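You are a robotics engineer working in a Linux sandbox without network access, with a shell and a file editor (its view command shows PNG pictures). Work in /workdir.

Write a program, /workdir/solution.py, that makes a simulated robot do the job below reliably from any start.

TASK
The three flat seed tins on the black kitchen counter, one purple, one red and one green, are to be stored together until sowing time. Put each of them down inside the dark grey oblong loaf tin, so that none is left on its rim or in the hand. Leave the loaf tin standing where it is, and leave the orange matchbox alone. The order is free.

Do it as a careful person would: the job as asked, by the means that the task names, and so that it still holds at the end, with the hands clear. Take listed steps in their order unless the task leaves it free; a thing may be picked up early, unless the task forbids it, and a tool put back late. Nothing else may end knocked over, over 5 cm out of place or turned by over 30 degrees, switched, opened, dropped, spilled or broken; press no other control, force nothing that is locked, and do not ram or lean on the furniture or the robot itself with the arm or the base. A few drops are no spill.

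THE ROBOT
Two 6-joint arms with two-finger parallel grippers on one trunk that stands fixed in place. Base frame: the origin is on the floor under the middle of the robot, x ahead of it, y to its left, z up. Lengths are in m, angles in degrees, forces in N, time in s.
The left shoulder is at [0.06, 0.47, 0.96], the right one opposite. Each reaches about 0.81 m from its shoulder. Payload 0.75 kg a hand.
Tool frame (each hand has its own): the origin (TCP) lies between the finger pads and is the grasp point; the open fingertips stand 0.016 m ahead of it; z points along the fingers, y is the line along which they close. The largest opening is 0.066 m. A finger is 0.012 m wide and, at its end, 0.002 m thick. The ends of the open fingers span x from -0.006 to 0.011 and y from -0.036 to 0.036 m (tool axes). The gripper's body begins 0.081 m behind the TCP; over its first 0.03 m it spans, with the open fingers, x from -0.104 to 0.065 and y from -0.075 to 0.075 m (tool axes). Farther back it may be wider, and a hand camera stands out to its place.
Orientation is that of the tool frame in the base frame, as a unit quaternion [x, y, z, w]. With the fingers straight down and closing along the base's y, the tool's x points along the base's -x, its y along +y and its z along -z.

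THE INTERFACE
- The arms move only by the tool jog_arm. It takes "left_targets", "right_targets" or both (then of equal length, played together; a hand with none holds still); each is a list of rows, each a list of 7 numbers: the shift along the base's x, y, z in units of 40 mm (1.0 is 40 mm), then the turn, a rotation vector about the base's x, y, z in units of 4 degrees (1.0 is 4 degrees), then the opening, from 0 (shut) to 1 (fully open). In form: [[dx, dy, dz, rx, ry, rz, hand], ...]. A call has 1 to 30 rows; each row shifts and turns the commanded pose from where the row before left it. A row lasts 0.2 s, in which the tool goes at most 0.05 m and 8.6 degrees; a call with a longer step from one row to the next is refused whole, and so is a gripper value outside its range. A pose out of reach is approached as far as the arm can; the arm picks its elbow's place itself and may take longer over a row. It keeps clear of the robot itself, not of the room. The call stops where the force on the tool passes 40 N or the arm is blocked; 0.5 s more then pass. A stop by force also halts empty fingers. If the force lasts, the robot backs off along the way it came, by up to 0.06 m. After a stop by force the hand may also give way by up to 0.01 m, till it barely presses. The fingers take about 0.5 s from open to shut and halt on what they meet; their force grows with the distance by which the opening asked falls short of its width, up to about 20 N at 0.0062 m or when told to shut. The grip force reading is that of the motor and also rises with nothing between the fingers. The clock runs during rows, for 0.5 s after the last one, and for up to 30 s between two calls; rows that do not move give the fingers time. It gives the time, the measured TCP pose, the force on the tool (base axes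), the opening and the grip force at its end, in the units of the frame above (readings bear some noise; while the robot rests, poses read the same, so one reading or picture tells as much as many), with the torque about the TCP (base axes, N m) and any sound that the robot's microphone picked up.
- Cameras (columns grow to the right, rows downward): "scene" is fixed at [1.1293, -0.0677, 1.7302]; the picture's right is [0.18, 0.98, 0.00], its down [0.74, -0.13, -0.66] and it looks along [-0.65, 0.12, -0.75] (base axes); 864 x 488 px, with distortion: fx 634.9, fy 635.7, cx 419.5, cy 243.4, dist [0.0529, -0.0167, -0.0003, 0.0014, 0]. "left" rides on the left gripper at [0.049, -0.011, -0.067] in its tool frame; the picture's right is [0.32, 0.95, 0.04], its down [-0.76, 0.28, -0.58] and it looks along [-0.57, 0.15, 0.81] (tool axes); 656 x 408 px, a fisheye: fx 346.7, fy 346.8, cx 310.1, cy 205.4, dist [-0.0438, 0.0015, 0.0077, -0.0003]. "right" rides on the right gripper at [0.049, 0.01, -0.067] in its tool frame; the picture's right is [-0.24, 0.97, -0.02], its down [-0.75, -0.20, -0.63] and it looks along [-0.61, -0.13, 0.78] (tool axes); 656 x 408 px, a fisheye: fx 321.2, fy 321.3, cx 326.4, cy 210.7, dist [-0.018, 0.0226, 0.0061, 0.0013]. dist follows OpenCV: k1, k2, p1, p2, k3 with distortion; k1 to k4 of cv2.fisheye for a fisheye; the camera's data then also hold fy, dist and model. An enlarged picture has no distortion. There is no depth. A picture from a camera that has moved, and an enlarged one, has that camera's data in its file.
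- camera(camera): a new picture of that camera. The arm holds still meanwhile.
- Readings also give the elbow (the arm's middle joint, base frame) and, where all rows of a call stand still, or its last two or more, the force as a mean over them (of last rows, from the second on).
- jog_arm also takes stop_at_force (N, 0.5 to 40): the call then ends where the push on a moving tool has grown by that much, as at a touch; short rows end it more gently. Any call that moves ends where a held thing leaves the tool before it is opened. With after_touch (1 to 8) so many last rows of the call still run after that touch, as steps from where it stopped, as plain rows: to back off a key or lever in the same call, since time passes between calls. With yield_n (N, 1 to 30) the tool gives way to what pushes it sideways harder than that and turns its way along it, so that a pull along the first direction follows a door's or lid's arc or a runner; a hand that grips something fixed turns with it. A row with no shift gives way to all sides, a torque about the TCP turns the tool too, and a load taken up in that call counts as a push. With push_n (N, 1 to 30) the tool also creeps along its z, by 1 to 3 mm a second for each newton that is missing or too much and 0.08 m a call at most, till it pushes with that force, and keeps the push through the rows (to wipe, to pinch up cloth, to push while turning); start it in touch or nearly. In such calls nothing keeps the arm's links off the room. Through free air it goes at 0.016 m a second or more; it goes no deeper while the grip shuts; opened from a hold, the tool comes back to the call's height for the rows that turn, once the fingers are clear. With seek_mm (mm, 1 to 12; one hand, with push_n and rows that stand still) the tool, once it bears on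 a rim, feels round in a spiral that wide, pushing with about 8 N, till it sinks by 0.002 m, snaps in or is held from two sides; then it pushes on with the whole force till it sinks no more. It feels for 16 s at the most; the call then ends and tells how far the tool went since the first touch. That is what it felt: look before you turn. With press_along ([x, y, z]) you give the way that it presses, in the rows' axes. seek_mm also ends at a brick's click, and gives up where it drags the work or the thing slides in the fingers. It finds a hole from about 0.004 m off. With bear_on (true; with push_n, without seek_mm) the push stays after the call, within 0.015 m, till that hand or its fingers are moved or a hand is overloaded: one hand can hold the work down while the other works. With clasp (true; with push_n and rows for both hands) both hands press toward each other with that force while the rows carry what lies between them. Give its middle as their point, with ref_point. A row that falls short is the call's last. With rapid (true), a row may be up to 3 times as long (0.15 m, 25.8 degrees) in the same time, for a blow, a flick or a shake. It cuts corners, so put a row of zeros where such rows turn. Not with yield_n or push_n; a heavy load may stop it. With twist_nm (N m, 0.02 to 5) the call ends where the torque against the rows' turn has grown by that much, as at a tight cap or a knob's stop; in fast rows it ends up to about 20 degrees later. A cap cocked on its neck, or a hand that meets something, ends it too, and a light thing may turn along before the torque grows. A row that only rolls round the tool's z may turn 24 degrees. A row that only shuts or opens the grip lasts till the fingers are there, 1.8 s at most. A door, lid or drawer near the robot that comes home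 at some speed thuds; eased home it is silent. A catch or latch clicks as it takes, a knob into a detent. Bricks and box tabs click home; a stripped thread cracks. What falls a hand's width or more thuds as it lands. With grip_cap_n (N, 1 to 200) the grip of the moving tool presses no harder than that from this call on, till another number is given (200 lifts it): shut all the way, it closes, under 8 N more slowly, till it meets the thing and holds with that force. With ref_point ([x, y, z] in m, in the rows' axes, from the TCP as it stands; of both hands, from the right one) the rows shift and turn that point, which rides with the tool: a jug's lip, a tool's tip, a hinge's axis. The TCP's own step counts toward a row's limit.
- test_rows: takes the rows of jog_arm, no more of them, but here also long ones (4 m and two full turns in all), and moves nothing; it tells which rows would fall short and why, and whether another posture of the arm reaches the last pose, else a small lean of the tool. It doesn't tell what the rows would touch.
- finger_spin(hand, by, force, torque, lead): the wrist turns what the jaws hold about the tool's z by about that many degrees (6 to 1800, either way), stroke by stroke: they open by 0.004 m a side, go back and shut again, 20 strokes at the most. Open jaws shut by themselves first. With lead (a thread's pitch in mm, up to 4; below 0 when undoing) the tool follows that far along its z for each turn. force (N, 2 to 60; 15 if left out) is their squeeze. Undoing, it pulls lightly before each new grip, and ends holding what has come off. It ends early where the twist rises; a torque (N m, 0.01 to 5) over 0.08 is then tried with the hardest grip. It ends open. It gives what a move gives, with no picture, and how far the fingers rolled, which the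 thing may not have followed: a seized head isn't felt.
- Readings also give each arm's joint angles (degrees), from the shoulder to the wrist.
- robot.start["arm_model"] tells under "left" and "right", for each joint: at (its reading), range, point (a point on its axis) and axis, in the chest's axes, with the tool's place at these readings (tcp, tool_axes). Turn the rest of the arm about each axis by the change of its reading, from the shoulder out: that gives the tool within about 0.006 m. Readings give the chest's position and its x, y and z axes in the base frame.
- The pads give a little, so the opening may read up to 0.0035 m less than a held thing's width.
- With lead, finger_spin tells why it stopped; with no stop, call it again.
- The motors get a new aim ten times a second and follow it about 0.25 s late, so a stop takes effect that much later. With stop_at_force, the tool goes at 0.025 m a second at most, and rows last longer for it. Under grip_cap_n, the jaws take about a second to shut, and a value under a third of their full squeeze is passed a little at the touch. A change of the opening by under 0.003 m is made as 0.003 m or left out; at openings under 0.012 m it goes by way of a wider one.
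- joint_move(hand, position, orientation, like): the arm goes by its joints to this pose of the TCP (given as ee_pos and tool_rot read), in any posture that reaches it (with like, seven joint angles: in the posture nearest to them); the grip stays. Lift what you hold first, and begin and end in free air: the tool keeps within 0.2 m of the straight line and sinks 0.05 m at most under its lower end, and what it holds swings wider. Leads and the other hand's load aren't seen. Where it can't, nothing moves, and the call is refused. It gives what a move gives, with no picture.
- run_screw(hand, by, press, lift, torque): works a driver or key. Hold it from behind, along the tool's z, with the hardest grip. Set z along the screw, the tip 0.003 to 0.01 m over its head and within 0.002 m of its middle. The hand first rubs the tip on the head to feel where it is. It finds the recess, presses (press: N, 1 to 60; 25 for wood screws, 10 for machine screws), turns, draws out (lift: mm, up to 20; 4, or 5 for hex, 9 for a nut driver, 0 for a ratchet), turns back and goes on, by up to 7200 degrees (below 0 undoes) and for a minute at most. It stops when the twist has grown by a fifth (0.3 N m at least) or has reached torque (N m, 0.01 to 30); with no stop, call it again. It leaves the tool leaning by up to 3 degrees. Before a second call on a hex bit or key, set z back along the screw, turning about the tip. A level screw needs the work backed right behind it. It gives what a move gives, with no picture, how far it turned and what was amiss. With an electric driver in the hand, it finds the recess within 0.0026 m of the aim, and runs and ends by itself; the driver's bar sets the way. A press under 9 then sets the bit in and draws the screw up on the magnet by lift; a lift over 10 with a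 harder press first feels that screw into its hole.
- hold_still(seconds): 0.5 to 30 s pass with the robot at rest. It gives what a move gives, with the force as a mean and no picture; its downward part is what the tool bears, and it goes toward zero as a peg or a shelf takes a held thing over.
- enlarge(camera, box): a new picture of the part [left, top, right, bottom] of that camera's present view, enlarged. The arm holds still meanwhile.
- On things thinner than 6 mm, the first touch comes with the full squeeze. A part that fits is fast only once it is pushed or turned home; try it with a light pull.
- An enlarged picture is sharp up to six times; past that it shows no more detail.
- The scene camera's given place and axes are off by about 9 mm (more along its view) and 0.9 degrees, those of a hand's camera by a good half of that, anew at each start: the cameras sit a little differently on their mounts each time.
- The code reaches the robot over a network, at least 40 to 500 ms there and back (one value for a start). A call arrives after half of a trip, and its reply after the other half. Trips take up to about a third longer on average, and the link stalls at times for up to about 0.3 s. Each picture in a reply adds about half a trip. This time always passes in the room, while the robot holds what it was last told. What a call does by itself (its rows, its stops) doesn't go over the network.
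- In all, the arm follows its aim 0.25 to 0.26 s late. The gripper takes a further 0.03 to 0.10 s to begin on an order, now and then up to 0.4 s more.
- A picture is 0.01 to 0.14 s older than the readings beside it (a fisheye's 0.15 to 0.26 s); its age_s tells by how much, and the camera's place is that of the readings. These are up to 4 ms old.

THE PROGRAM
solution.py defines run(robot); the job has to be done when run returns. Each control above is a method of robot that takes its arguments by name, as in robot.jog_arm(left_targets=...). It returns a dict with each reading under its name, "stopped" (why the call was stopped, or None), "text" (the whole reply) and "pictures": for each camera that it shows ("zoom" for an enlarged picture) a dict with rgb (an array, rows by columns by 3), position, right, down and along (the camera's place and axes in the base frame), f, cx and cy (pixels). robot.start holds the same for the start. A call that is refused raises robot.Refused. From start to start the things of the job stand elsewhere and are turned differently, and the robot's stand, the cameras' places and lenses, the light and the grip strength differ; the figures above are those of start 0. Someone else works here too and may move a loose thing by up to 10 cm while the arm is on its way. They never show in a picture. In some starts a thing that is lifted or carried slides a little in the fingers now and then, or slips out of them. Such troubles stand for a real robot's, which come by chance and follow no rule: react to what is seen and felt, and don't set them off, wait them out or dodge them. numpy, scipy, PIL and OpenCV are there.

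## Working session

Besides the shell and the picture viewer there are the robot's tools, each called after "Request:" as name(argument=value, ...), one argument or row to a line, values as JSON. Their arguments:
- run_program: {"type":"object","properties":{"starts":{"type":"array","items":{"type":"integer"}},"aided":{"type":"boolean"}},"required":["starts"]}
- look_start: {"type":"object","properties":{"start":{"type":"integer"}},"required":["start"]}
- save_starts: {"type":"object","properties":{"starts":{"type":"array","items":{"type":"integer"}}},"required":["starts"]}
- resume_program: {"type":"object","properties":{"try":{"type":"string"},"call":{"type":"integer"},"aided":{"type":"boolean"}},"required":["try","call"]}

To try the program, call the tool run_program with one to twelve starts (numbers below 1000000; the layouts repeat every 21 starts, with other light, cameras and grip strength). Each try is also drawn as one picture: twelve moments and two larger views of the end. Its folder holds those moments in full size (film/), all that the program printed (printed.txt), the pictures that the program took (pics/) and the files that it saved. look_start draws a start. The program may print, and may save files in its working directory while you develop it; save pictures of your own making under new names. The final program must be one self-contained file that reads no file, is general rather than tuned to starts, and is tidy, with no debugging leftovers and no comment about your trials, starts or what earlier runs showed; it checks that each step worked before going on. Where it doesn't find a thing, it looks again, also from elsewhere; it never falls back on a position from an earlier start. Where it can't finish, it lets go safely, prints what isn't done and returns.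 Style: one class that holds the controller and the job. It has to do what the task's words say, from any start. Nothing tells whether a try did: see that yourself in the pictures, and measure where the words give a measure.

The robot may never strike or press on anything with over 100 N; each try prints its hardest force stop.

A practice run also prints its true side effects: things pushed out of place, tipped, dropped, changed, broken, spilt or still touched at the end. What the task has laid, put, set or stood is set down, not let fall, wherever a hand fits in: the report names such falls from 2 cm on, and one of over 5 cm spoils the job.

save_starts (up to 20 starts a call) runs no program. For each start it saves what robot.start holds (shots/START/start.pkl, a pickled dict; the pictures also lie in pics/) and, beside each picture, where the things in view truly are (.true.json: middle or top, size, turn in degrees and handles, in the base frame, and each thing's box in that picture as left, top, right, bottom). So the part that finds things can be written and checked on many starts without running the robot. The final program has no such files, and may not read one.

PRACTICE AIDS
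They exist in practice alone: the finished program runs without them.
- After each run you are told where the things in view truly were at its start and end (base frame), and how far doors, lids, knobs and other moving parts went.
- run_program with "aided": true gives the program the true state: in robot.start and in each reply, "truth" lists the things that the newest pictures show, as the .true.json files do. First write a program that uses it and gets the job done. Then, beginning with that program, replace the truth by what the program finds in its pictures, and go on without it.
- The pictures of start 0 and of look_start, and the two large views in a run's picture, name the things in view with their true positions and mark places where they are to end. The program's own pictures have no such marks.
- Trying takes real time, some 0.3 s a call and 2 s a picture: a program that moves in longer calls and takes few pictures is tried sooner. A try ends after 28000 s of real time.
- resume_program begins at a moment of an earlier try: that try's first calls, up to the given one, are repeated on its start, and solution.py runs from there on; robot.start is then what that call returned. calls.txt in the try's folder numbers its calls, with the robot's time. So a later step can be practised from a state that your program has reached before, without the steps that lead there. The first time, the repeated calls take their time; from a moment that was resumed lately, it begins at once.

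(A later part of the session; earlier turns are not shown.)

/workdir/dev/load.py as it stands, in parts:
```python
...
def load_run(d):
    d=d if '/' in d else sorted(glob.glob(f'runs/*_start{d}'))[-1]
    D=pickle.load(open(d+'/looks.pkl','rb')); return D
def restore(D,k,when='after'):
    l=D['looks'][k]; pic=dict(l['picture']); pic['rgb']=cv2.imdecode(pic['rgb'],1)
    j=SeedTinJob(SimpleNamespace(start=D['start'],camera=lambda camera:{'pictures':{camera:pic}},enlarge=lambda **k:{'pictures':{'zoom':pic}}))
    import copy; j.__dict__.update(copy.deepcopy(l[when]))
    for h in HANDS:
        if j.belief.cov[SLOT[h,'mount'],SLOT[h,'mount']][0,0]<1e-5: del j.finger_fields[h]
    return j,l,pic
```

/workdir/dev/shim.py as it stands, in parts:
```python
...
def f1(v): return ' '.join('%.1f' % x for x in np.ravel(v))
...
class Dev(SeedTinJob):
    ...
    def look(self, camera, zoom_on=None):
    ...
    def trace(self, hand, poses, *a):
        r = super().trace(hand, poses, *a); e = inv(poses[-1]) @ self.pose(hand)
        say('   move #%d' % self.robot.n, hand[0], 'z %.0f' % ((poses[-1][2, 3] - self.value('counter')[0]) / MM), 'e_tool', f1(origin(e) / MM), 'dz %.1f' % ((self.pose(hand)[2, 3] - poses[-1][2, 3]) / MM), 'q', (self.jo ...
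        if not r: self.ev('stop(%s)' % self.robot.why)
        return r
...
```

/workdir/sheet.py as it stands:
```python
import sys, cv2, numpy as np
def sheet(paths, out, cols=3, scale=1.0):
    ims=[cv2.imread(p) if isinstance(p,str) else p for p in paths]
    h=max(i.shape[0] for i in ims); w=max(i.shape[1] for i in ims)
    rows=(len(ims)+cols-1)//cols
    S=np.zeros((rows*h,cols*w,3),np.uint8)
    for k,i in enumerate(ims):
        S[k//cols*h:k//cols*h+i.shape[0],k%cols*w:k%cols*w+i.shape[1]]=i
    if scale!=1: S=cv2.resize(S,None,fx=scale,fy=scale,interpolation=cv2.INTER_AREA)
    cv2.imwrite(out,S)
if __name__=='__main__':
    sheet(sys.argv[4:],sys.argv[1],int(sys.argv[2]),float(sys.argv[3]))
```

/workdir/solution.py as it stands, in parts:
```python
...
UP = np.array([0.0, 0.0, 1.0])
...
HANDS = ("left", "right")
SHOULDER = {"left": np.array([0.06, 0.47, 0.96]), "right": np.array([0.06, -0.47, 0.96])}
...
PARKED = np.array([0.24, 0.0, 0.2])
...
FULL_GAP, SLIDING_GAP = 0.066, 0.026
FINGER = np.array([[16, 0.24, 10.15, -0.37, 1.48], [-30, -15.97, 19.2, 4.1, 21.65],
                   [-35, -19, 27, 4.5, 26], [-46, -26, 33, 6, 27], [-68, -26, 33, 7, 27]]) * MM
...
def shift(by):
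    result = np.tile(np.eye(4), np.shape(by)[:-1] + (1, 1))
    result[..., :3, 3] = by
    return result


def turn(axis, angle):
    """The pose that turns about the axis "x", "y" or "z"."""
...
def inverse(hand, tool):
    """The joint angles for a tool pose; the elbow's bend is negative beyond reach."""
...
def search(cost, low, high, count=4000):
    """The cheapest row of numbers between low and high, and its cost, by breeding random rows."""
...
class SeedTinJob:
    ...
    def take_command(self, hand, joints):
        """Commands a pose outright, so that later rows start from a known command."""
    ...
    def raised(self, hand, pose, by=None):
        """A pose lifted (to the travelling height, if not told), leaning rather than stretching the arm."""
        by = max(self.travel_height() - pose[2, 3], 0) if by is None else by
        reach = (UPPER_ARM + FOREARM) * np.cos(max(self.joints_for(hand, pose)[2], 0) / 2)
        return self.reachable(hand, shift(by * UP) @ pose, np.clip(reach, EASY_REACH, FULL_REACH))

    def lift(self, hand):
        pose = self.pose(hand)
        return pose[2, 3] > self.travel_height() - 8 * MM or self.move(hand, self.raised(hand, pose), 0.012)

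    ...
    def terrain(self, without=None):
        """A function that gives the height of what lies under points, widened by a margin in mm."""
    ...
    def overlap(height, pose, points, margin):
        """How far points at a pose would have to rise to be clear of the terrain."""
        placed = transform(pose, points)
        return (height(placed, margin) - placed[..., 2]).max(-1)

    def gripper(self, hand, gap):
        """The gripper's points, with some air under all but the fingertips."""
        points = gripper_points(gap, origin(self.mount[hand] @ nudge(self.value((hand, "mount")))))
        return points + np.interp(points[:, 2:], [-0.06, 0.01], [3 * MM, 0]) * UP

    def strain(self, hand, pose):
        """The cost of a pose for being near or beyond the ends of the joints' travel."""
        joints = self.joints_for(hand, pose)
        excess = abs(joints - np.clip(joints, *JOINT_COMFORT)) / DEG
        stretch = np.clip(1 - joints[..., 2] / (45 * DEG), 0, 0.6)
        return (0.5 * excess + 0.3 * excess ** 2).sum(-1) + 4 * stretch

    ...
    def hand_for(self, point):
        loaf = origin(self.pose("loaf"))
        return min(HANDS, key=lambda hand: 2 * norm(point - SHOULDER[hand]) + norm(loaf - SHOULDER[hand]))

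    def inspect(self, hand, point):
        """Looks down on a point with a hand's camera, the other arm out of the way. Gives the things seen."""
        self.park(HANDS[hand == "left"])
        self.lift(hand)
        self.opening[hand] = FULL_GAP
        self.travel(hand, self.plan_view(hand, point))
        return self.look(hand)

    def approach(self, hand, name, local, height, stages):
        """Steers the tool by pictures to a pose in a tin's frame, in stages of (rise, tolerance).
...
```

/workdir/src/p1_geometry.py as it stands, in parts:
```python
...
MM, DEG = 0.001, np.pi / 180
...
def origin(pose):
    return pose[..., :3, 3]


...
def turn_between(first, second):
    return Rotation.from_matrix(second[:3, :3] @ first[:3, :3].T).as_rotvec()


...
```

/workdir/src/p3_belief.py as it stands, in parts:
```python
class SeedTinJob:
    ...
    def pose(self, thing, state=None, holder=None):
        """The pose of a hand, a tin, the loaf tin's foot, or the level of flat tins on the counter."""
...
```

View /workdir/runs/014_start4/film.png

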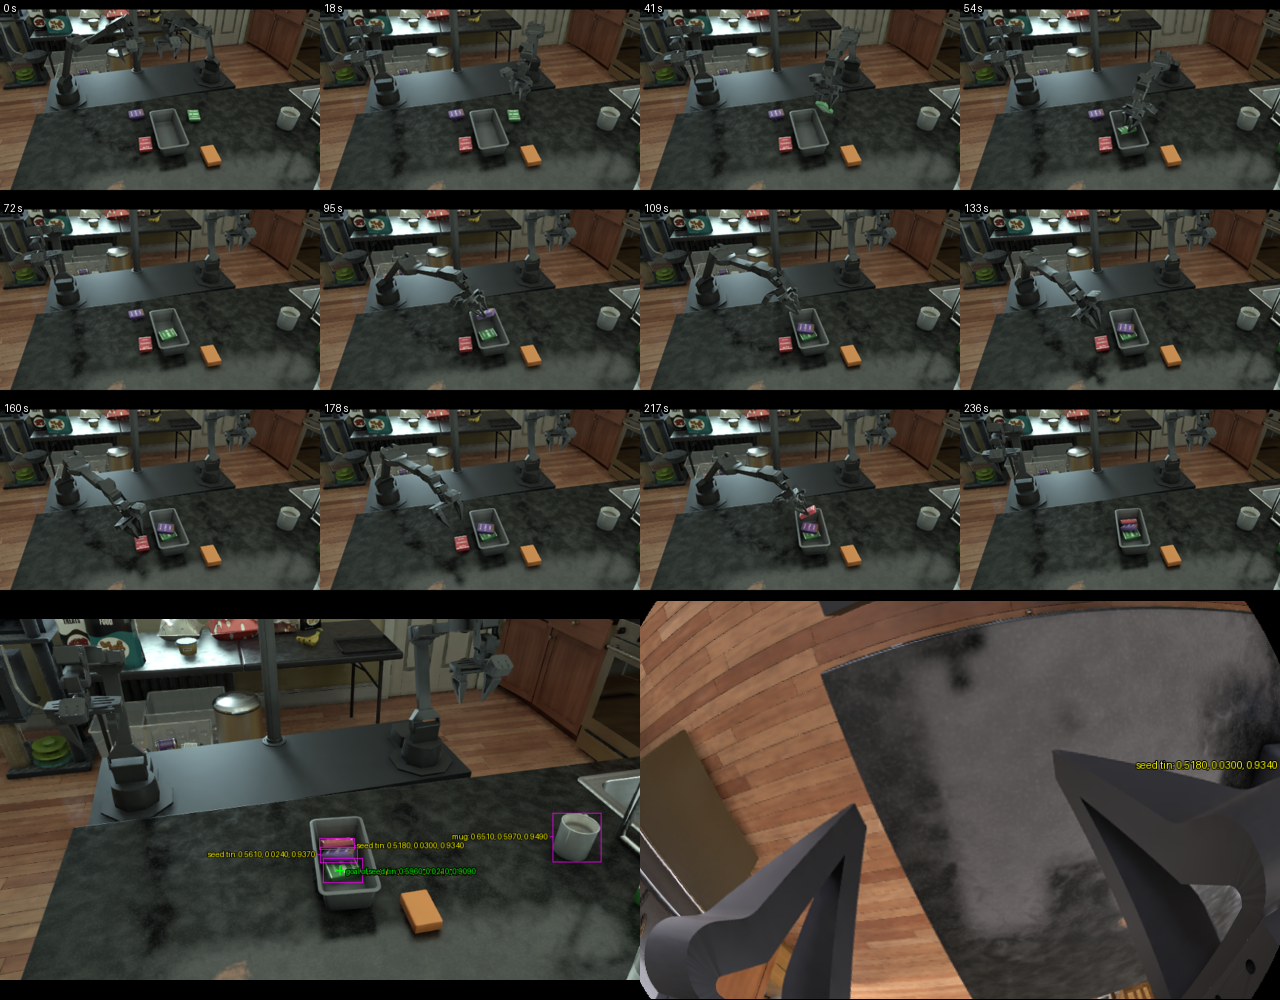

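```bash
cd /workdir && sed -n '/STORE red/,$p' runs/014_start4/log.txt | cut -c1-230
```

```text
STORE red
   move #65 r z 120 e_tool -2.4 0.8 -0.4 dz -0.7 q [ 36  44  45  -7  56 157] F 21.7 15.5 3.5 gap 63.7 
 look 27 #66 right  ['loaf', 'purple', 'red'] r/75/1.0/3 r/74/1.0/3 p/59/0.98/1 p/52/0.98/1 L/39/0.97/0 t0.2
      err loaf 0.5 -0.3 2.5 -0.7 size -4.2 -1.7 -1.9 | p -0.0 0.2 -0.4 tilt 0 2 | r -0.6 1.3 0.3 tilt 0 0 | tin 56.6 77.2 18.5
  grip 0.4 -28.5 -8.6 -14.3 -5.2 cost 1167 onward 0.0 0.8 4.9 14.5 6.4 1.0 0.3
  slide -15.9 -25.9 15.7 0.6 0.8 32.9 -35.9 0.8 -31.4 cost 9
slide
   move #68 r z 120 e_tool 0.1 1.1 0.9 dz -0.8 q [36 45 43 -7 57  1] F -11.5 -7.0 -2.5 gap 25.7 
   move #69 r z 87 e_tool -2.9 -1.1 -3.3 dz 4.4 q [35 45 49 -7 51  1] F 19.1 14.3 5.1 gap 25.7 
 look 28 #70 right  ['red'] r/67/0.97/1 r/68/0.98/1 L/0/0.0/0 t0.1
      err loaf 0.7 -0.4 2.2 -0.7 size -4.2 -1.7 -1.9 | r -0.6 1.3 0.3 tilt 0 0 | tin 56.6 77.2 18.5
   move #71 r z 49 e_tool 1.0 -0.5 1.2 dz -1.5 q [35 53 43 -7 49  1] F -20.8 -14.2 -2.2 gap 25.7 
 look 29 #72 right  ['red'] r/54/0.97/3 r/56/0.98/3 L/0/0.0/0 t0.1
      err loaf 1.0 -0.1 1.8 -0.7 size -4.1 -1.7 -1.9 | r -0.5 1.3 0.3 tilt 0 0 | tin 56.6 77.2 18.5
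   move #73 r z 61 e_tool -1.4 0.5 0.3 dz 0.6 q [ 30  50  46   9  52 -25] F -1.2 0.0 -9.4 gap 25.7 
   move #74 r z 120 e_tool 0.7 -0.4 0.7 dz -1.0 q [ 31  48  39   7  59 -23] F -1.0 -0.3 -9.3 gap 25.7 
refound red 18 @30
 look 30 #75 scene  ['green', 'loaf', 'purple', 'red'] L/92/1.0/0 r/70/-0.26/0 r/36/0.19/0 g/38/0.79/0 g/39/0.75/0 p/65/0.96/0 p/63/0.95/0 FIND/r/70/1.0/1 t0.4
      err loaf 0.9 0.1 1.8 -0.7 size -4.2 -1.8 -1.9 | p -0.1 0.2 -0.3 tilt 0 2 | r -1.9 1.6 0.3 tilt 0 0 | g -0.5 -0.2 -1.2 tilt 0 1 | tin 56.6 77.2 18.5
STORE red
   move #77 r z 120 e_tool -1.7 -1.1 1.0 dz -1.9 q [ 30  44  45   8  61 129] F 23.6 13.9 5.1 gap 65.7 
 look 31 #78 right  ['loaf', 'purple', 'red'] r/76/1.0/1 r/75/1.0/1 p/24/0.96/0 p/20/0.95/0 L/33/1.0/0 t0.1
      err loaf 1.1 0.0 1.7 -0.7 size -4.3 -1.8 -1.9 | p -0.1 0.2 -0.4 tilt 0 2 | r -1.8 1.4 0.3 tilt 0 0 | tin 56.6 77.2 18.5
  grip -0.4 26.5 3.5 -7.2 -1.3 cost 17 onward 0.0 0.7 5.1 14.5 5.3 2.5 0.4
  slide -7.1 -4.3 16.6 -0.3 0.1 28.9 -33.6 0.6 -31.5 cost 6
slide
   move #80 r z 120 e_tool 2.2 -0.4 -0.3 dz -1.0 q [36 43 46 -9 59  6] F 21.6 15.4 4.5 gap 25.7 
   move #81 r z 87 e_tool 1.1 0.8 1.1 dz -1.6 q [ 36  44  51 -10  53   7] F 4.0 2.6 7.1 gap 25.7 
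 look 32 #82 right  ['red'] r/65/1.0/0 r/67/1.0/0 L/0/0.0/0 t0.1
      err loaf 1.2 0.0 1.6 -0.7 size -4.3 -1.8 -1.9 | r -1.8 1.4 0.3 tilt 0 0 | tin 56.6 77.2 18.5
   move #83 r z 49 e_tool 0.7 1.4 -0.3 dz -0.1 q [ 36  51  46 -10  51   7] F -20.6 -13.2 -1.2 gap 25.7 
 look 33 #84 right  ['red'] r/53/1.0/2 r/56/1.0/2 L/0/0.0/0 t0.1
      err loaf 1.3 0.1 1.5 -0.7 size -4.3 -1.8 -1.9 | r -1.7 1.4 0.3 tilt 0 0 | tin 56.6 77.1 18.5
   move #85 r z 61 e_tool -1.1 -1.2 -1.4 dz 1.8 q [ 32  52  42   4  56 -19] F -0.9 -0.2 -9.9 gap 25.7 
   move #86 r z 120 e_tool -1.5 0.3 -0.8 dz 1.5 q [ 32  48  38   4  58 -17] F -0.9 0.3 -9.2 gap 25.7 
 look 34 #87 scene  ['green', 'loaf', 'purple', 'red'] L/92/1.0/0 r/70/0.99/0 r/70/0.99/0 g/37/0.81/0 g/38/0.8/0 p/65/0.95/0 p/63/0.95/0 t0.3
      err loaf 1.3 0.1 1.6 -0.6 size -4.3 -1.8 -1.9 | p -0.1 0.2 -0.4 tilt 0 2 | r -0.8 1.5 0.3 tilt 0 0 | g -0.6 -0.2 -1.2 tilt 0 1 | tin 56.6 77.1 18.5
STORE red
   move #89 r z 120 e_tool -0.5 -0.9 0.4 dz -0.8 q [ 30  43  45   7  60 129] F 24.0 14.8 5.4 gap 65.7 
 look 35 #90 right  ['loaf', 'purple', 'red'] r/76/1.0/1 r/75/1.0/1 p/24/1.0/0 p/22/0.96/0 L/29/1.0/0 t0.1
      err loaf 1.3 0.2 1.5 -0.7 size -4.3 -1.8 -1.9 | p -0.1 0.2 -0.4 tilt 0 2 | r -0.8 1.3 0.3 tilt 0 0 | tin 56.6 77.1 18.5
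  grip -0.5 26.3 3.4 -7.3 -0.5 cost 16 onward 0.0 0.8 5.2 15.3 8.3 1.3 0.4
   move #93 r z 120 e_tool 0.8 -0.4 -0.6 dz 1.0 q [  40   47   39  -19   65 -144] F -13.9 -12.6 -5.6 gap 65.7 
   move #94 r z 78 e_tool 0.0 -1.0 -1.8 dz 1.6 q [  40   50   39  -19   66 -143] F -16.4 -13.8 -4.6 gap 65.7 
 look 36 #95 right  ['loaf', 'purple', 'red'] r/75/1.0/0 r/74/1.0/0 p/32/0.96/0 p/26/0.91/0 L/38/1.0/0 t0.2
      err loaf 1.3 0.2 1.6 -0.6 size -4.4 -1.9 -2.0 | p -0.1 0.1 -0.5 tilt 0 2 | r -0.6 1.4 0.3 tilt 0 0 | tin 56.5 77.1 18.5
   move #96 r z 41 e_tool 0.4 0.2 -1.3 dz 1.4 q [  39   55   37  -18   63 -144] F -13.7 -9.2 -0.3 gap 65.7 
 look 37 #97 right  ['purple', 'red'] r/75/1.0/2 r/74/1.0/2 p/20/0.99/0 L/0/0.0/0 t0.1
      err loaf 1.5 0.2 1.4 -0.6 size -4.4 -1.9 -2.0 | p -0.1 0.1 -0.6 tilt 0 2 | r -0.6 1.5 0.3 tilt 0 0 | tin 56.5 77.1 18.5
   move #98 r z 18 e_tool -1.5 -1.5 0.4 dz -0.9 q [  38   62   30  -18   66 -145] F -24.4 -19.2 -4.4 gap 65.7 
 look 38 #99 right  ['red'] r/66/1.0/1 r/66/1.0/1 L/0/0.0/0 t0.1
      err loaf 1.6 0.2 1.3 -0.6 size -4.4 -1.9 -2.0 | r -1.6 1.4 0.3 tilt 0 0 | tin 56.6 77.1 18.5
   fingers #100 0.0 -> 58.3 26.3 tin 56.6 77.1 18.5
   move #101 r z 119 e_tool -0.4 0.3 0.8 dz -0.9 q [  38   53   28  -17   67 -148] F 0.6 -0.6 -8.6 gap 58.3 
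pick True
 look 39 #102 right  ['loaf', 'red'] r/59/0.99/10 r/59/0.88/6 L/44/1.0/1 t0.2
      err loaf 1.5 0.3 1.4 -0.7 size -4.4 -1.9 -2.0 | r -1.0 1.4 -2.4 tilt 9 10 | tin 56.6 77.2 18.5
 look 40 #103 scene zoom ['green', 'loaf', 'purple', 'red'] L/89/1.0/0 r/43/1.0/2 r/25/-1.0/0 r/42/1.0/2 g/41/0.69/1 g/38/0.7/1 p/68/0.85/1 p/65/0.93/1 t0.2
      err loaf 2.2 0.3 1.7 -0.6 size -4.4 -1.9 -2.0 | p 0.1 0.5 -0.7 tilt 0 2 | r -2.0 1.5 -3.6 tilt 9 9 | g -0.5 -0.3 -1.3 tilt 0 1 | tin 56.6 77.1 18.5
  put -1.7 45.5 151.6 35.3 3.9 cost 25 tin z 52 held 5.0 0.0 11.2 pitch 26
   move #106 r z 120 e_tool 0.5 0.3 3.6 dz -2.4 q [ 44  57  25   3  59 161] F -10.8 -11.0 -2.5 gap 57.1 
 look 41 #107 right  ['red'] r/59/0.19/2 r/39/0.53/1 r/59/0.98/4 r/39/0.89/1 L/43/0.51/7 t0.2
      err loaf 1.2 -15.8 1.7 -6.6 size -4.4 -1.9 -2.0 | r 3.4 20.7 -1.6 tilt 33 33 | tin 56.6 77.1 18.5
loaf moved 16
 look 42 #108 scene zoom ['green', 'loaf', 'purple', 'red'] L/73/0.38/0 L/70/1.0/0 r/43/1.0/1 r/27/-1.0/0 r/41/0.99/0 g/41/0.73/0 g/41/0.79/0 p/72/0.93/0 p/70/0.95/0 t1.4
      err loaf 2.5 0.2 1.8 -0.2 size -4.4 -1.9 -2.0 | p 0.2 0.4 -0.7 tilt 0 2 | r 1.7 0.3 -1.5 tilt 33 33 | g -0.3 -0.7 -1.3 tilt 0 1 | tin 56.5 77.1 18.5
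  put -9.2 47.4 174.9 33.4 14.7 cost 36 tin z 59 held 5.5 -0.1 11.4 pitch 9
   move #109 r z 120 e_tool -2.8 -0.3 1.6 dz -3.0 q [ 45  59  20   2  62 142] F -23.0 -24.3 -8.8 gap 57.1 
 look 43 #110 right  ['loaf', 'red'] r/59/0.86/0 r/59/0.88/0 L/49/1.0/1 t0.1
      err loaf 2.6 0.2 1.9 -0.3 size -4.5 -2.0 -2.0 | r 0.6 -0.2 -2.0 tilt 33 33 | tin 56.5 77.1 18.5
 look 44 #111 scene zoom ['green', 'loaf', 'purple', 'red'] L/76/1.0/0 r/43/0.99/0 r/27/-1.0/0 r/42/1.0/0 g/41/0.76/0 g/41/0.8/0 p/72/0.92/0 p/69/0.93/0 t0.3
      err loaf 2.6 0.2 1.9 -0.2 size -4.5 -2.0 -2.0 | p 0.2 0.4 -0.7 tilt 0 2 | r 0.6 -0.3 -2.0 tilt 33 33 | g -0.2 -0.6 -1.3 tilt 0 1 | tin 56.5 77.1 18.5
  put -9.2 47.8 174.9 33.6 14.5 cost 36 tin z 59 held 5.5 -0.1 11.3 pitch 9
   move #112 r z 115 e_tool -2.1 -1.1 2.9 dz -3.8 q [ 45  61  17   2  63 142] F -0.5 -0.3 3.6 gap 57.1 
 look 45 #113 right  ['loaf', 'red'] r/59/1.0/0 r/59/1.0/0 L/52/0.96/0 t0.1
      err loaf 2.5 0.3 1.9 -0.2 size -4.5 -2.0 -2.0 | r 0.7 0.0 -2.0 tilt 32 32 | tin 56.5 77.1 18.5
 look 46 #114 scene zoom ['green', 'loaf', 'purple', 'red'] L/75/1.0/0 r/44/1.0/0 r/27/-1.0/0 r/43/1.0/0 g/41/0.72/0 g/41/0.79/0 p/72/0.93/0 p/69/0.94/0 t0.2
      err loaf 2.6 0.2 2.0 -0.2 size -4.6 -2.0 -2.0 | p 0.2 0.4 -0.7 tilt 0 2 | r 0.8 0.3 -2.0 tilt 32 32 | g -0.0 -0.5 -1.3 tilt 0 1 | tin 56.5 77.1 18.5
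  put -9.2 47.8 174.9 33.6 14.5 cost 36 tin z 59 held 5.5 -0.1 11.3 pitch 9
   move #115 r z 80 e_tool -3.7 -0.9 3.2 dz -4.8 q [ 45  63  20   3  63 141] F 5.4 7.4 7.1 gap 57.1 
 look 47 #116 right  ['red'] r/59/0.98/0 r/59/0.98/0 L/42/0.48/6 t0.1
      err loaf 2.6 0.2 2.0 -0.2 size -4.6 -2.0 -2.0 | r 1.6 -0.4 -1.6 tilt 29 29 | tin 56.5 77.1 18.5
  put -8.8 47.0 173.0 34.3 13.5 cost 37 tin z 60 held 5.5 -0.1 11.3 pitch 9
   move #117 r z 66 e_tool 1.9 1.6 -2.7 dz 3.6 q [ 45  64  19   3  63 143] F 0.6 0.5 5.3 gap 57.1 
   move #118 r z 66 e_tool -0.6 -1.1 0.6 dz -1.1 q [ 45  64  20   3  62 143] F 8.0 7.9 9.6 gap 56.9 
   fingers #119 63.9 -> 63.9 0.2 tin 56.5 77.1 18.5
put True
   move #120 r z 120 e_tool 0.7 -0.8 -0.9 dz 0.9 q [ 45  60  19   3  62 144] F 0.8 0.8 -6.9 gap 63.9 
   move #121 r z 145 e_tool 1.4 1.9 -2.9 dz 3.6 q [ 47  45  40  -7  53 148] F 21.6 22.0 7.1 gap 63.9 
 look 48 #122 right  ['green', 'loaf', 'purple', 'red'] r/57/0.26/22 r/28/0.58/3 r/57/0.69/15 r/28/0.62/2 p/42/0.66/5 p/38/0.35/1 g/31/-0.45/2 g/23/0.33/2 g/31/0.96/1 g/23/0.85/0 L/75/0.72/3 t0.3
      err loaf -2.1 -0.2 1.9 0.0 size -4.6 -2.1 -2.1 | p 8.0 -0.3 -0.8 tilt 27 2 | r 11.3 -10.1 28.2 tilt 37 47 | g 5.8 -1.5 0.2 tilt 0 1 | tin 56.5 77.1 18.5
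 look 49 #123 scene  ['green', 'loaf', 'purple', 'red'] L/90/1.0/4 g/41/0.74/0 g/43/0.72/0 p/41/0.35/1 p/27/0.6/0 p/41/0.93/9 p/27/0.82/1 r/51/-0.22/0 r/24/0.34/1 r/51/-0.06/2 r/24/0.71/1 t0.3
      err loaf 0.6 -0.0 1.7 -0.2 size -4.6 -2.1 -2.1 | p 2.2 -1.1 1.3 tilt 27 24 | r 12.8 -5.3 27.4 tilt 37 43 | g 4.9 -1.4 1.5 tilt 0 1 | tin 56.5 77.0 18.5
   move #124 r z 253 e_tool 1.5 -2.0 -7.1 dz 7.1 q [  1 -10  80  -6 111   1] F -0.1 0.9 -8.9 gap 63.9 
```

```bash
cd /workdir && cat > dev/t_slides.py <<'E'
exec(open('dev/load.py').read())
import re
for s in sys.argv[1:]:
    d=s if '/' in s else sorted(glob.glob(f'runs/*_start{s}'))[-1]
    D=load_run(d); L=open(d+'/log.txt').read().split('\n'); name=None; k=0
    for i,l in enumerate(L):
        if l.startswith('STORE'): name=l.split()[1]
        if l.startswith(' look'): k=int(l.split()[1])
        if l=='slide':
            k2=[int(m.split()[1]) for m in L[i:] if m.startswith(' look') and 'scene' in m][0]
            a=restore(D,k)[0].pose(name); b=restore(D,min(k2+1,len(D['looks'])-1))[0].pose(name)
            print(s,name,L[i-2][:45],L[i-1],'-> did',(origin(b)-origin(a))[:2]/MM,round((turn_between(a,b)[2]/DEG+90)%180-90,1))
E
python3 dev/t_slides.py 4 5 12
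```

```text
4 red   grip 0.4 -28.5 -8.6 -14.3 -5.2 cost 1167 on   slide -15.9 -25.9 15.7 0.6 0.8 32.9 -35.9 0.8 -31.4 cost 9 -> did [ -9.5 -14.6] 4.4
4 red   grip -0.4 26.5 3.5 -7.2 -1.3 cost 17 onward   slide -7.1 -4.3 16.6 -0.3 0.1 28.9 -33.6 0.6 -31.5 cost 6 -> did [0.2 0.1] 0.2
5 red   grip 0.0 -16.6 -8.6 -14.1 -11.6 cost 267 on   slide -14.6 -12.3 48.9 0.1 0.1 12.7 -32.3 -0.4 25.7 cost 8 -> did [-0.1  0.9] 0.3
5 red   grip 0.7 -17.5 -8.6 -14.3 -12.0 cost 273 on   slide -19.5 -24.9 34.4 -0.0 -0.0 28.7 -30.5 -0.2 26.0 cost 8 -> did [-14.3 -15.2] 10.9
12 red   grip 0.5 7.7 -8.6 14.3 -7.4 cost 152 onward   slide -1.1 -24.6 0.0 0.0 0.0 37.0 -15.8 -0.4 15.8 cost 4 -> did [ -0.5 -16.2] -0.2
```

```bash
cd /workdir && grep -v "err loaf" runs/014_start5/log.txt | sed -n '/STORE red/,/pick True/p' | cut -c1-200; cat runs/014_start5/calls.txt | sed -n 38,60p
```

```text
STORE red
   move #35 r z 115 e_tool -2.3 -0.0 7.1 dz -7.2 q [ 30  43  45  -1  63 158] F -21.5 -11.5 -7.8 gap 66.0 
 look 17 #36 right  ['purple', 'red'] r/72/1.0/0 r/71/1.0/0 p/48/0.98/2 p/48/0.98/2 L/0/0.0/0 t0.1
  grip 0.0 -16.6 -8.6 -14.1 -11.6 cost 267 onward 0.3 0.1 1.1 3.0 1.2 0.0 0.2
  slide -14.6 -12.3 48.9 0.1 0.1 12.7 -32.3 -0.4 25.7 cost 8
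slide
   move #38 r z 115 e_tool 0.5 -1.6 -2.5 dz 1.8 q [ 35  42  45 -15  65  20] F 19.5 12.3 4.3 gap 26.0 
   move #39 r z 88 e_tool -1.5 -0.1 -1.8 dz 2.3 q [ 35  42  50 -16  60  22] F 2.6 2.6 6.8 gap 26.0 
 look 18 #40 right  ['red'] r/62/0.74/0 r/68/1.0/1 L/0/0.0/0 t0.1
   move #41 r z 50 e_tool 1.7 -0.4 1.1 dz -1.8 q [ 34  49  47 -16  57  22] F -19.9 -12.3 -3.5 gap 26.0 
 look 19 #42 right  ['red'] r/49/0.79/0 r/54/1.0/0 L/0/0.0/0 t0.1
   move #44 r z 62 e_tool -0.0 -0.4 0.8 dz -0.7 q [ 23  50  43  20  65 -49] F -3.0 -0.9 -9.8 gap 26.0 
   move #45 r z 115 e_tool 0.5 -2.4 -1.1 dz 0.6 q [ 23  47  38  19  69 -46] F -2.6 -1.8 -9.2 gap 26.0 
 look 20 #46 scene  ['green', 'loaf', 'purple', 'red'] L/92/1.0/0 r/75/0.72/2 r/76/0.71/2 p/65/0.83/1 p/69/0.83/1 g/66/0.93/0 g/67/0.91/0 t0.3
STORE red
   move #47 r z 115 e_tool -0.5 -0.9 -0.8 dz 0.5 q [  35   42   45  -17   63 -148] F 22.3 15.0 5.9 gap 66.0 
 look 21 #48 right  ['loaf', 'red'] r/65/1.0/6 r/66/0.99/4 L/51/0.88/2 t0.1
  grip 0.7 -17.5 -8.6 -14.3 -12.0 cost 273 onward 0.4 0.0 1.3 3.0 1.1 0.1 0.2
  slide -19.5 -24.9 34.4 -0.0 -0.0 28.7 -30.5 -0.2 26.0 cost 8
slide
   move #50 r z 114 e_tool -5.7 2.0 -9.5 dz 11.0 q [30 42 43 -2 66 -3] F -0.5 1.1 -3.7 gap 26.0 
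   move #51 r z 88 e_tool -0.6 0.2 0.3 dz 0.1 q [30 43 48 -2 61 -3] F 3.4 2.9 7.4 gap 26.0 
 look 22 #52 right  ['red'] r/62/0.66/2 r/68/0.99/2 L/0/0.0/0 t0.1
   move #53 r z 50 e_tool 3.0 -0.1 2.0 dz -3.2 q [30 49 46 -3 58 -4] F -20.7 -10.8 -3.0 gap 26.0 
   move #54 r z 50 e_tool 1.0 0.9 2.3 dz -2.5 q [30 49 46 -2 58 -4] F -23.1 -11.7 -5.4 gap 26.0 
 look 23 #55 right  ['red'] r/44/0.63/1 r/55/1.0/1 L/0/0.0/0 t0.1
   move #56 r z 62 e_tool 1.8 -0.8 0.6 dz -1.4 q [ 22  49  44  20  68 -52] F -3.3 -1.0 -8.8 gap 26.0 
   move #57 r z 114 e_tool 2.1 -1.2 2.5 dz -3.2 q [ 22  46  39  19  72 -49] F -1.7 -0.8 -8.7 gap 26.0 
refound red 22 @24
 look 24 #58 scene  ['green', 'loaf', 'purple', 'red'] L/92/1.0/0 r/76/-0.19/0 r/38/0.55/0 p/65/0.81/0 p/67/0.81/0 g/66/0.92/0 g/67/0.91/0 FIND/r/76/1.0/0 t0.4
STORE red
   move #59 r z 114 e_tool -0.4 -0.8 -0.2 dz 0.0 q [  36   42   45  -18   69 -148] F 20.5 13.4 5.7 gap 66.0 
 look 25 #60 right  ['loaf', 'red'] r/72/1.0/1 r/71/1.0/1 L/49/0.86/5 t0.1
  grip 1.0 -21.8 -1.5 -12.6 -6.8 cost 10 onward 0.4 0.0 1.1 3.1 1.3 0.1 1.0
   move #62 r z 114 e_tool 1.2 -0.4 0.0 dz -0.6 q [ 37  51  28 -22  83  58] F -22.8 -19.0 -10.7 gap 66.0 
   move #63 r z 81 e_tool 0.3 -0.0 -1.4 dz 1.1 q [ 37  55  27 -21  84  59] F -25.3 -19.0 -8.0 gap 66.0 
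 look 26 #64 right  ['red'] r/66/0.63/0 r/67/1.0/0 L/0/0.0/0 t0.1
   move #65 r z 44 e_tool 0.1 -0.5 -0.6 dz 0.5 q [ 36  61  22 -20  86  57] F -26.0 -18.3 -7.4 gap 66.0 
 look 27 #66 right  ['red'] r/66/1.0/2 r/65/0.99/2 L/0/0.0/0 t0.1
   move #67 r z 21 e_tool 0.6 0.2 0.7 dz -0.9 q [ 35  67  15 -20  88  56] F -13.6 -9.5 -1.5 gap 66.0 
 look 28 #68 right  ['red'] r/41/0.99/2 r/57/0.99/2 L/0/0.0/0 t0.1
   fingers #69 0.0 -> 54.2 23.0 tin 53.5 72.7 19.2
   move #70 r z 114 e_tool -0.9 -2.6 -2.0 dz 1.8 q [ 35  58  16 -21  88  53] F 16.9 12.2 1.9 gap 54.2 
pick True
38 65.9 s jog_arm
39 67.7 s jog_arm
40 68.0 s camera
41 71.0 s jog_arm
42 71.3 s camera
43 78.3 s jog_arm
44 79.5 s jog_arm
45 81.7 s jog_arm
46 81.9 s camera
47 88.7 s jog_arm
48 89.0 s camera
49 97.6 s jog_arm
50 99.4 s jog_arm
51 101.2 s jog_arm
52 101.4 s camera
53 104.3 s jog_arm
54 105.7 s jog_arm
55 105.9 s camera
56 112.2 s jog_arm
57 114.3 s jog_arm
58 114.6 s camera
59 121.3 s jog_arm
60 121.6 s camera
```

```bash
cd /workdir && cat > dev/exp_slide.py <<'E'

def exp(self):
    for hand in HANDS:
        self.take_command(hand, inverse(hand, shift(SHOULDER[hand] + PARKED) @ turn("y", np.pi))); self.parked.add(hand)
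    self.look('scene'); name = 'red'; hand = self.hand_for(origin(self.pose(name)))
    self.inspect(hand, origin(self.pose(name)))
    for depth, gap, mv in ((12, 26, (-12, -20, 30)), (20, 26, (0, 0, -30)), (12, 36, (-15, 0, 30)), (20, 36, (15, 0, -30)), (28, 36, (0, -20, 30))):
        tin, size = self.pose(name), self.size('tin'); height = self.terrain(without=name)
        def slid(share): return shift(origin(tin) + share * np.array([*mv[:2], 0]) * MM) @ turn('z', share * mv[2] * DEG) @ shift(-origin(tin))
        def pressing(rows):
            tip = np.where(rows[..., 1:] < 0, FINGER[0, 2], FINGER[0, 1]) * [1, 0, 0] + FINGER[0, 0] * UP
            return shift(origin(tin) + size[2] / 2 * UP) @ turn('z', rows[..., 0]) @ turn('y', np.pi + rows[..., 1]) @ shift(-tip)
        gr = self.gripper(hand, gap * MM)
        row, c = search(lambda r: sum(self.strain(hand, slid(s) @ pressing(r)) + 2 * np.maximum(self.overlap(height, slid(s) @ pressing(r), gr, 5) + 3 * MM, 0) / MM for s in (0, .5, 1)) + 8 * r[:, 1] ** 2, [-2, -.7], [2, .7])
        path = [inv(tin) @ slid(s) @ pressing(row) for s in np.linspace(0, 1, 4)]
        self.opening[hand] = gap * MM
        if self.approach(hand, name, path[0], height, ((0.012, (4, 4, 4)),)):
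            tin = self.pose(name); path = [shift(-depth * MM * UP) @ tin @ l for l in path]
            es, fr = self.extra_sag[hand].copy(), self.friction[hand].copy(); f0 = np.array(self.reading[hand + '_wrist_force'])
            self.trace(hand, path[:1], 0.006); f1_ = np.array(self.reading[hand + '_wrist_force']); z1 = (self.pose(hand)[2, 3] - path[0][2, 3]) / MM
            self.extra_sag[hand], self.friction[hand] = es.copy(), fr.copy()
            self.trace(hand, path[1:], 0.006); f2 = np.array(self.reading[hand + '_wrist_force']); e = (origin(self.pose(hand)) - origin(path[-1])) / MM
            self.extra_sag[hand], self.friction[hand] = es.copy(), fr.copy()
            self.trace(hand, [self.raised(hand, path[-1], 0.04 + depth * MM)], 0.006); self.opening[hand] = FULL_GAP
            self.lift(hand); self.look(hand); b = self.pose(name)
            print(depth, gap, mv, 'did', f1((origin(b) - origin(tin))[:2] / MM), f1((turn_between(tin, b)[2] / DEG + 90) % 180 - 90), '| pitch %.0f' % (row[1] / DEG), 'Fz', f1([f0[2], f1_[2], f2[2]]), 'z', f1(z1), 'e', f1(e))
    self.events[:] = []
Dev.run = exp
E
cat src/p*.py dev/shim.py dev/exp_slide.py > solution.py
```

```text
(no output)
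```

Request:
run_program(
  starts=[4,5,17],
  aided=true,
)

```text
start 4: the program ran to its end; ended at 85 s after 42 calls; force stops 0; side effects: none; picture: runs/015_start4/film.png
truly, at the start (base frame, m): seed tin middle [0.398, -0.108, 0.914], turned -179.0 degrees; loaf tin top [0.598, 0.004, 0.909], turned 177.0 degrees; seed tin middle [0.618, -0.105, 0.914], turned -97.0 degrees; seed tin middle [0.486, 0.177, 0.914], turned 77.0 degrees; loaf tin middle [0.598, 0.004, 0.941], turned 177.0 degrees
truly, at the end (base frame, m): seed tin middle [0.398, -0.108, 0.914], turned -179.0 degrees; loaf tin top [0.598, 0.004, 0.909], turned 177.0 degrees; seed tin middle [0.633, -0.1, 0.914], turned -94.0 degrees; seed tin middle [0.486, 0.177, 0.914], turned 77.0 degrees; loaf tin middle [0.598, 0.004, 0.941], turned 177.0 degrees; matchbox middle [0.755, 0.147, 0.919], turned 87.0 degrees; mug middle [0.651, 0.597, 0.949], turned 127.0 degrees
12 26 (-12, -20, 30) did 3.2 -2.3 0.0 | pitch -38 Fz 5.9 5.3 2.6 z 12.1 e 0.7 3.8 12.2
20 26 (0, 0, -30) did -0.1 -1.1 0.3 | pitch -40 Fz 7.0 10.5 7.1 z 21.7 e 3.8 -0.1 20.3
12 36 (-15, 0, 30) did -1.1 2.4 0.4 | pitch -39 Fz 6.4 4.4 2.6 z 12.1 e 4.2 1.5 13.6
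20 36 (15, 0, -30) did 0.0 0.0 0.0 | pitch -40 Fz 0.0 9.2 5.2 z 21.8 e 1.8 4.2 20.4
 | calls 42 looks 11 clock 85.3 cpu 5

start 5: the program ran to its end; ended at 88 s after 40 calls; force stops 0; side effects: none; picture: runs/015_start5/film.png
truly, at the start (base frame, m): seed tin middle [0.435, -0.168, 0.926], turned 158.0 degrees; loaf tin top [0.568, -0.029, 0.92], turned -178.0 degrees; seed tin middle [0.61, -0.156, 0.926], turned -141.0 degrees; seed tin middle [0.509, 0.106, 0.926], turned 141.0 degrees; loaf tin middle [0.568, -0.029, 0.949], turned -178.0 degrees
truly, at the end (base frame, m): seed tin middle [0.435, -0.168, 0.926], turned 158.0 degrees; loaf tin top [0.568, -0.029, 0.92], turned -178.0 degrees; seed tin middle [0.623, -0.144, 0.926], turned -136.0 degrees; seed tin middle [0.509, 0.106, 0.926], turned 141.0 degrees; loaf tin middle [0.568, -0.029, 0.949], turned -178.0 degrees; peninsula top drawer middle [0.541, -0.198, 0.79], slid to 0.0743 (shut 0.0, open 0.41); matchbox middle [0.713, 0.126, 0.93], turned 92.0 degrees
truly, parts that move: peninsula top drawer slides from 0 (shut) to 410 (open) mm: 74.3 at the start, 74.3 to 74.3 on the way, 74.3 at the end
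12 26 (-12, -20, 30) did 6.6 -0.4 -0.2 | pitch -28 Fz 6.6 5.5 2.8 z 12.2 e 1.5 5.2 12.2
20 26 (0, 0, -30) did 2.0 -6.6 0.6 | pitch -33 Fz 6.8 13.2 5.6 z 19.7 e 4.2 1.2 20.0
12 36 (-15, 0, 30) did -0.7 1.3 0.2 | pitch -32 Fz 6.3 4.7 2.8 z 11.4 e 3.9 1.0 12.2
20 36 (15, 0, -30) did 0.0 0.0 0.0 | pitch -36 Fz 6.1 7.1 8.8 z 19.2 e 1.8 5.7 18.8
 | calls 40 looks 11 clock 87.2 cpu 6

start 17: the program ran to its end; ended at 103 s after 50 calls; force stops 0; side effects: none; picture: runs/015_start17/film.png
truly, at the start (base frame, m): seed tin middle [0.424, -0.182, 0.928], turned 49.0 degrees; loaf tin top [0.512, 0.059, 0.923], turned 177.0 degrees; seed tin middle [0.544, -0.066, 0.928], turned 69.0 degrees; seed tin middle [0.48, 0.206, 0.928], turned -86.0 degrees; loaf tin middle [0.512, 0.059, 0.952], turned 177.0 degrees
truly, at the end (base frame, m): seed tin middle [0.424, -0.182, 0.928], turned 49.0 degrees; loaf tin top [0.512, 0.059, 0.923], turned 177.0 degrees; seed tin middle [0.544, -0.062, 0.928], turned 88.0 degrees; seed tin middle [0.48, 0.206, 0.928], turned -86.0 degrees; loaf tin middle [0.512, 0.059, 0.952], turned 177.0 degrees; matchbox middle [0.67, 0.201, 0.933], turned 87.0 degrees; mug middle [0.598, 0.518, 0.963], turned 143.0 degrees
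12 26 (-12, -20, 30) did -5.5 -9.4 8.5 | pitch -28 Fz -5.4 8.4 1.1 z 13.4 e 0.8 4.5 13.7
20 26 (0, 0, -30) did 2.7 0.9 -0.2 | pitch -27 Fz 6.9 17.1 9.4 z 21.1 e 4.4 3.6 21.5
12 36 (-15, 0, 30) did -7.7 1.1 5.7 | pitch -27 Fz -5.1 9.2 4.8 z 13.6 e 3.8 2.4 13.2
20 36 (15, 0, -30) did 3.8 0.6 0.3 | pitch -29 Fz 6.2 19.6 7.7 z 21.2 e -2.9 8.5 21.5
28 36 (0, -20, 30) did 6.6 1.2 5.7 | pitch -27 Fz 1.2 21.0 13.9 z 28.9 e -0.2 12.5 28.9
 | calls 50 looks 14 clock 102.5 cpu 6
```

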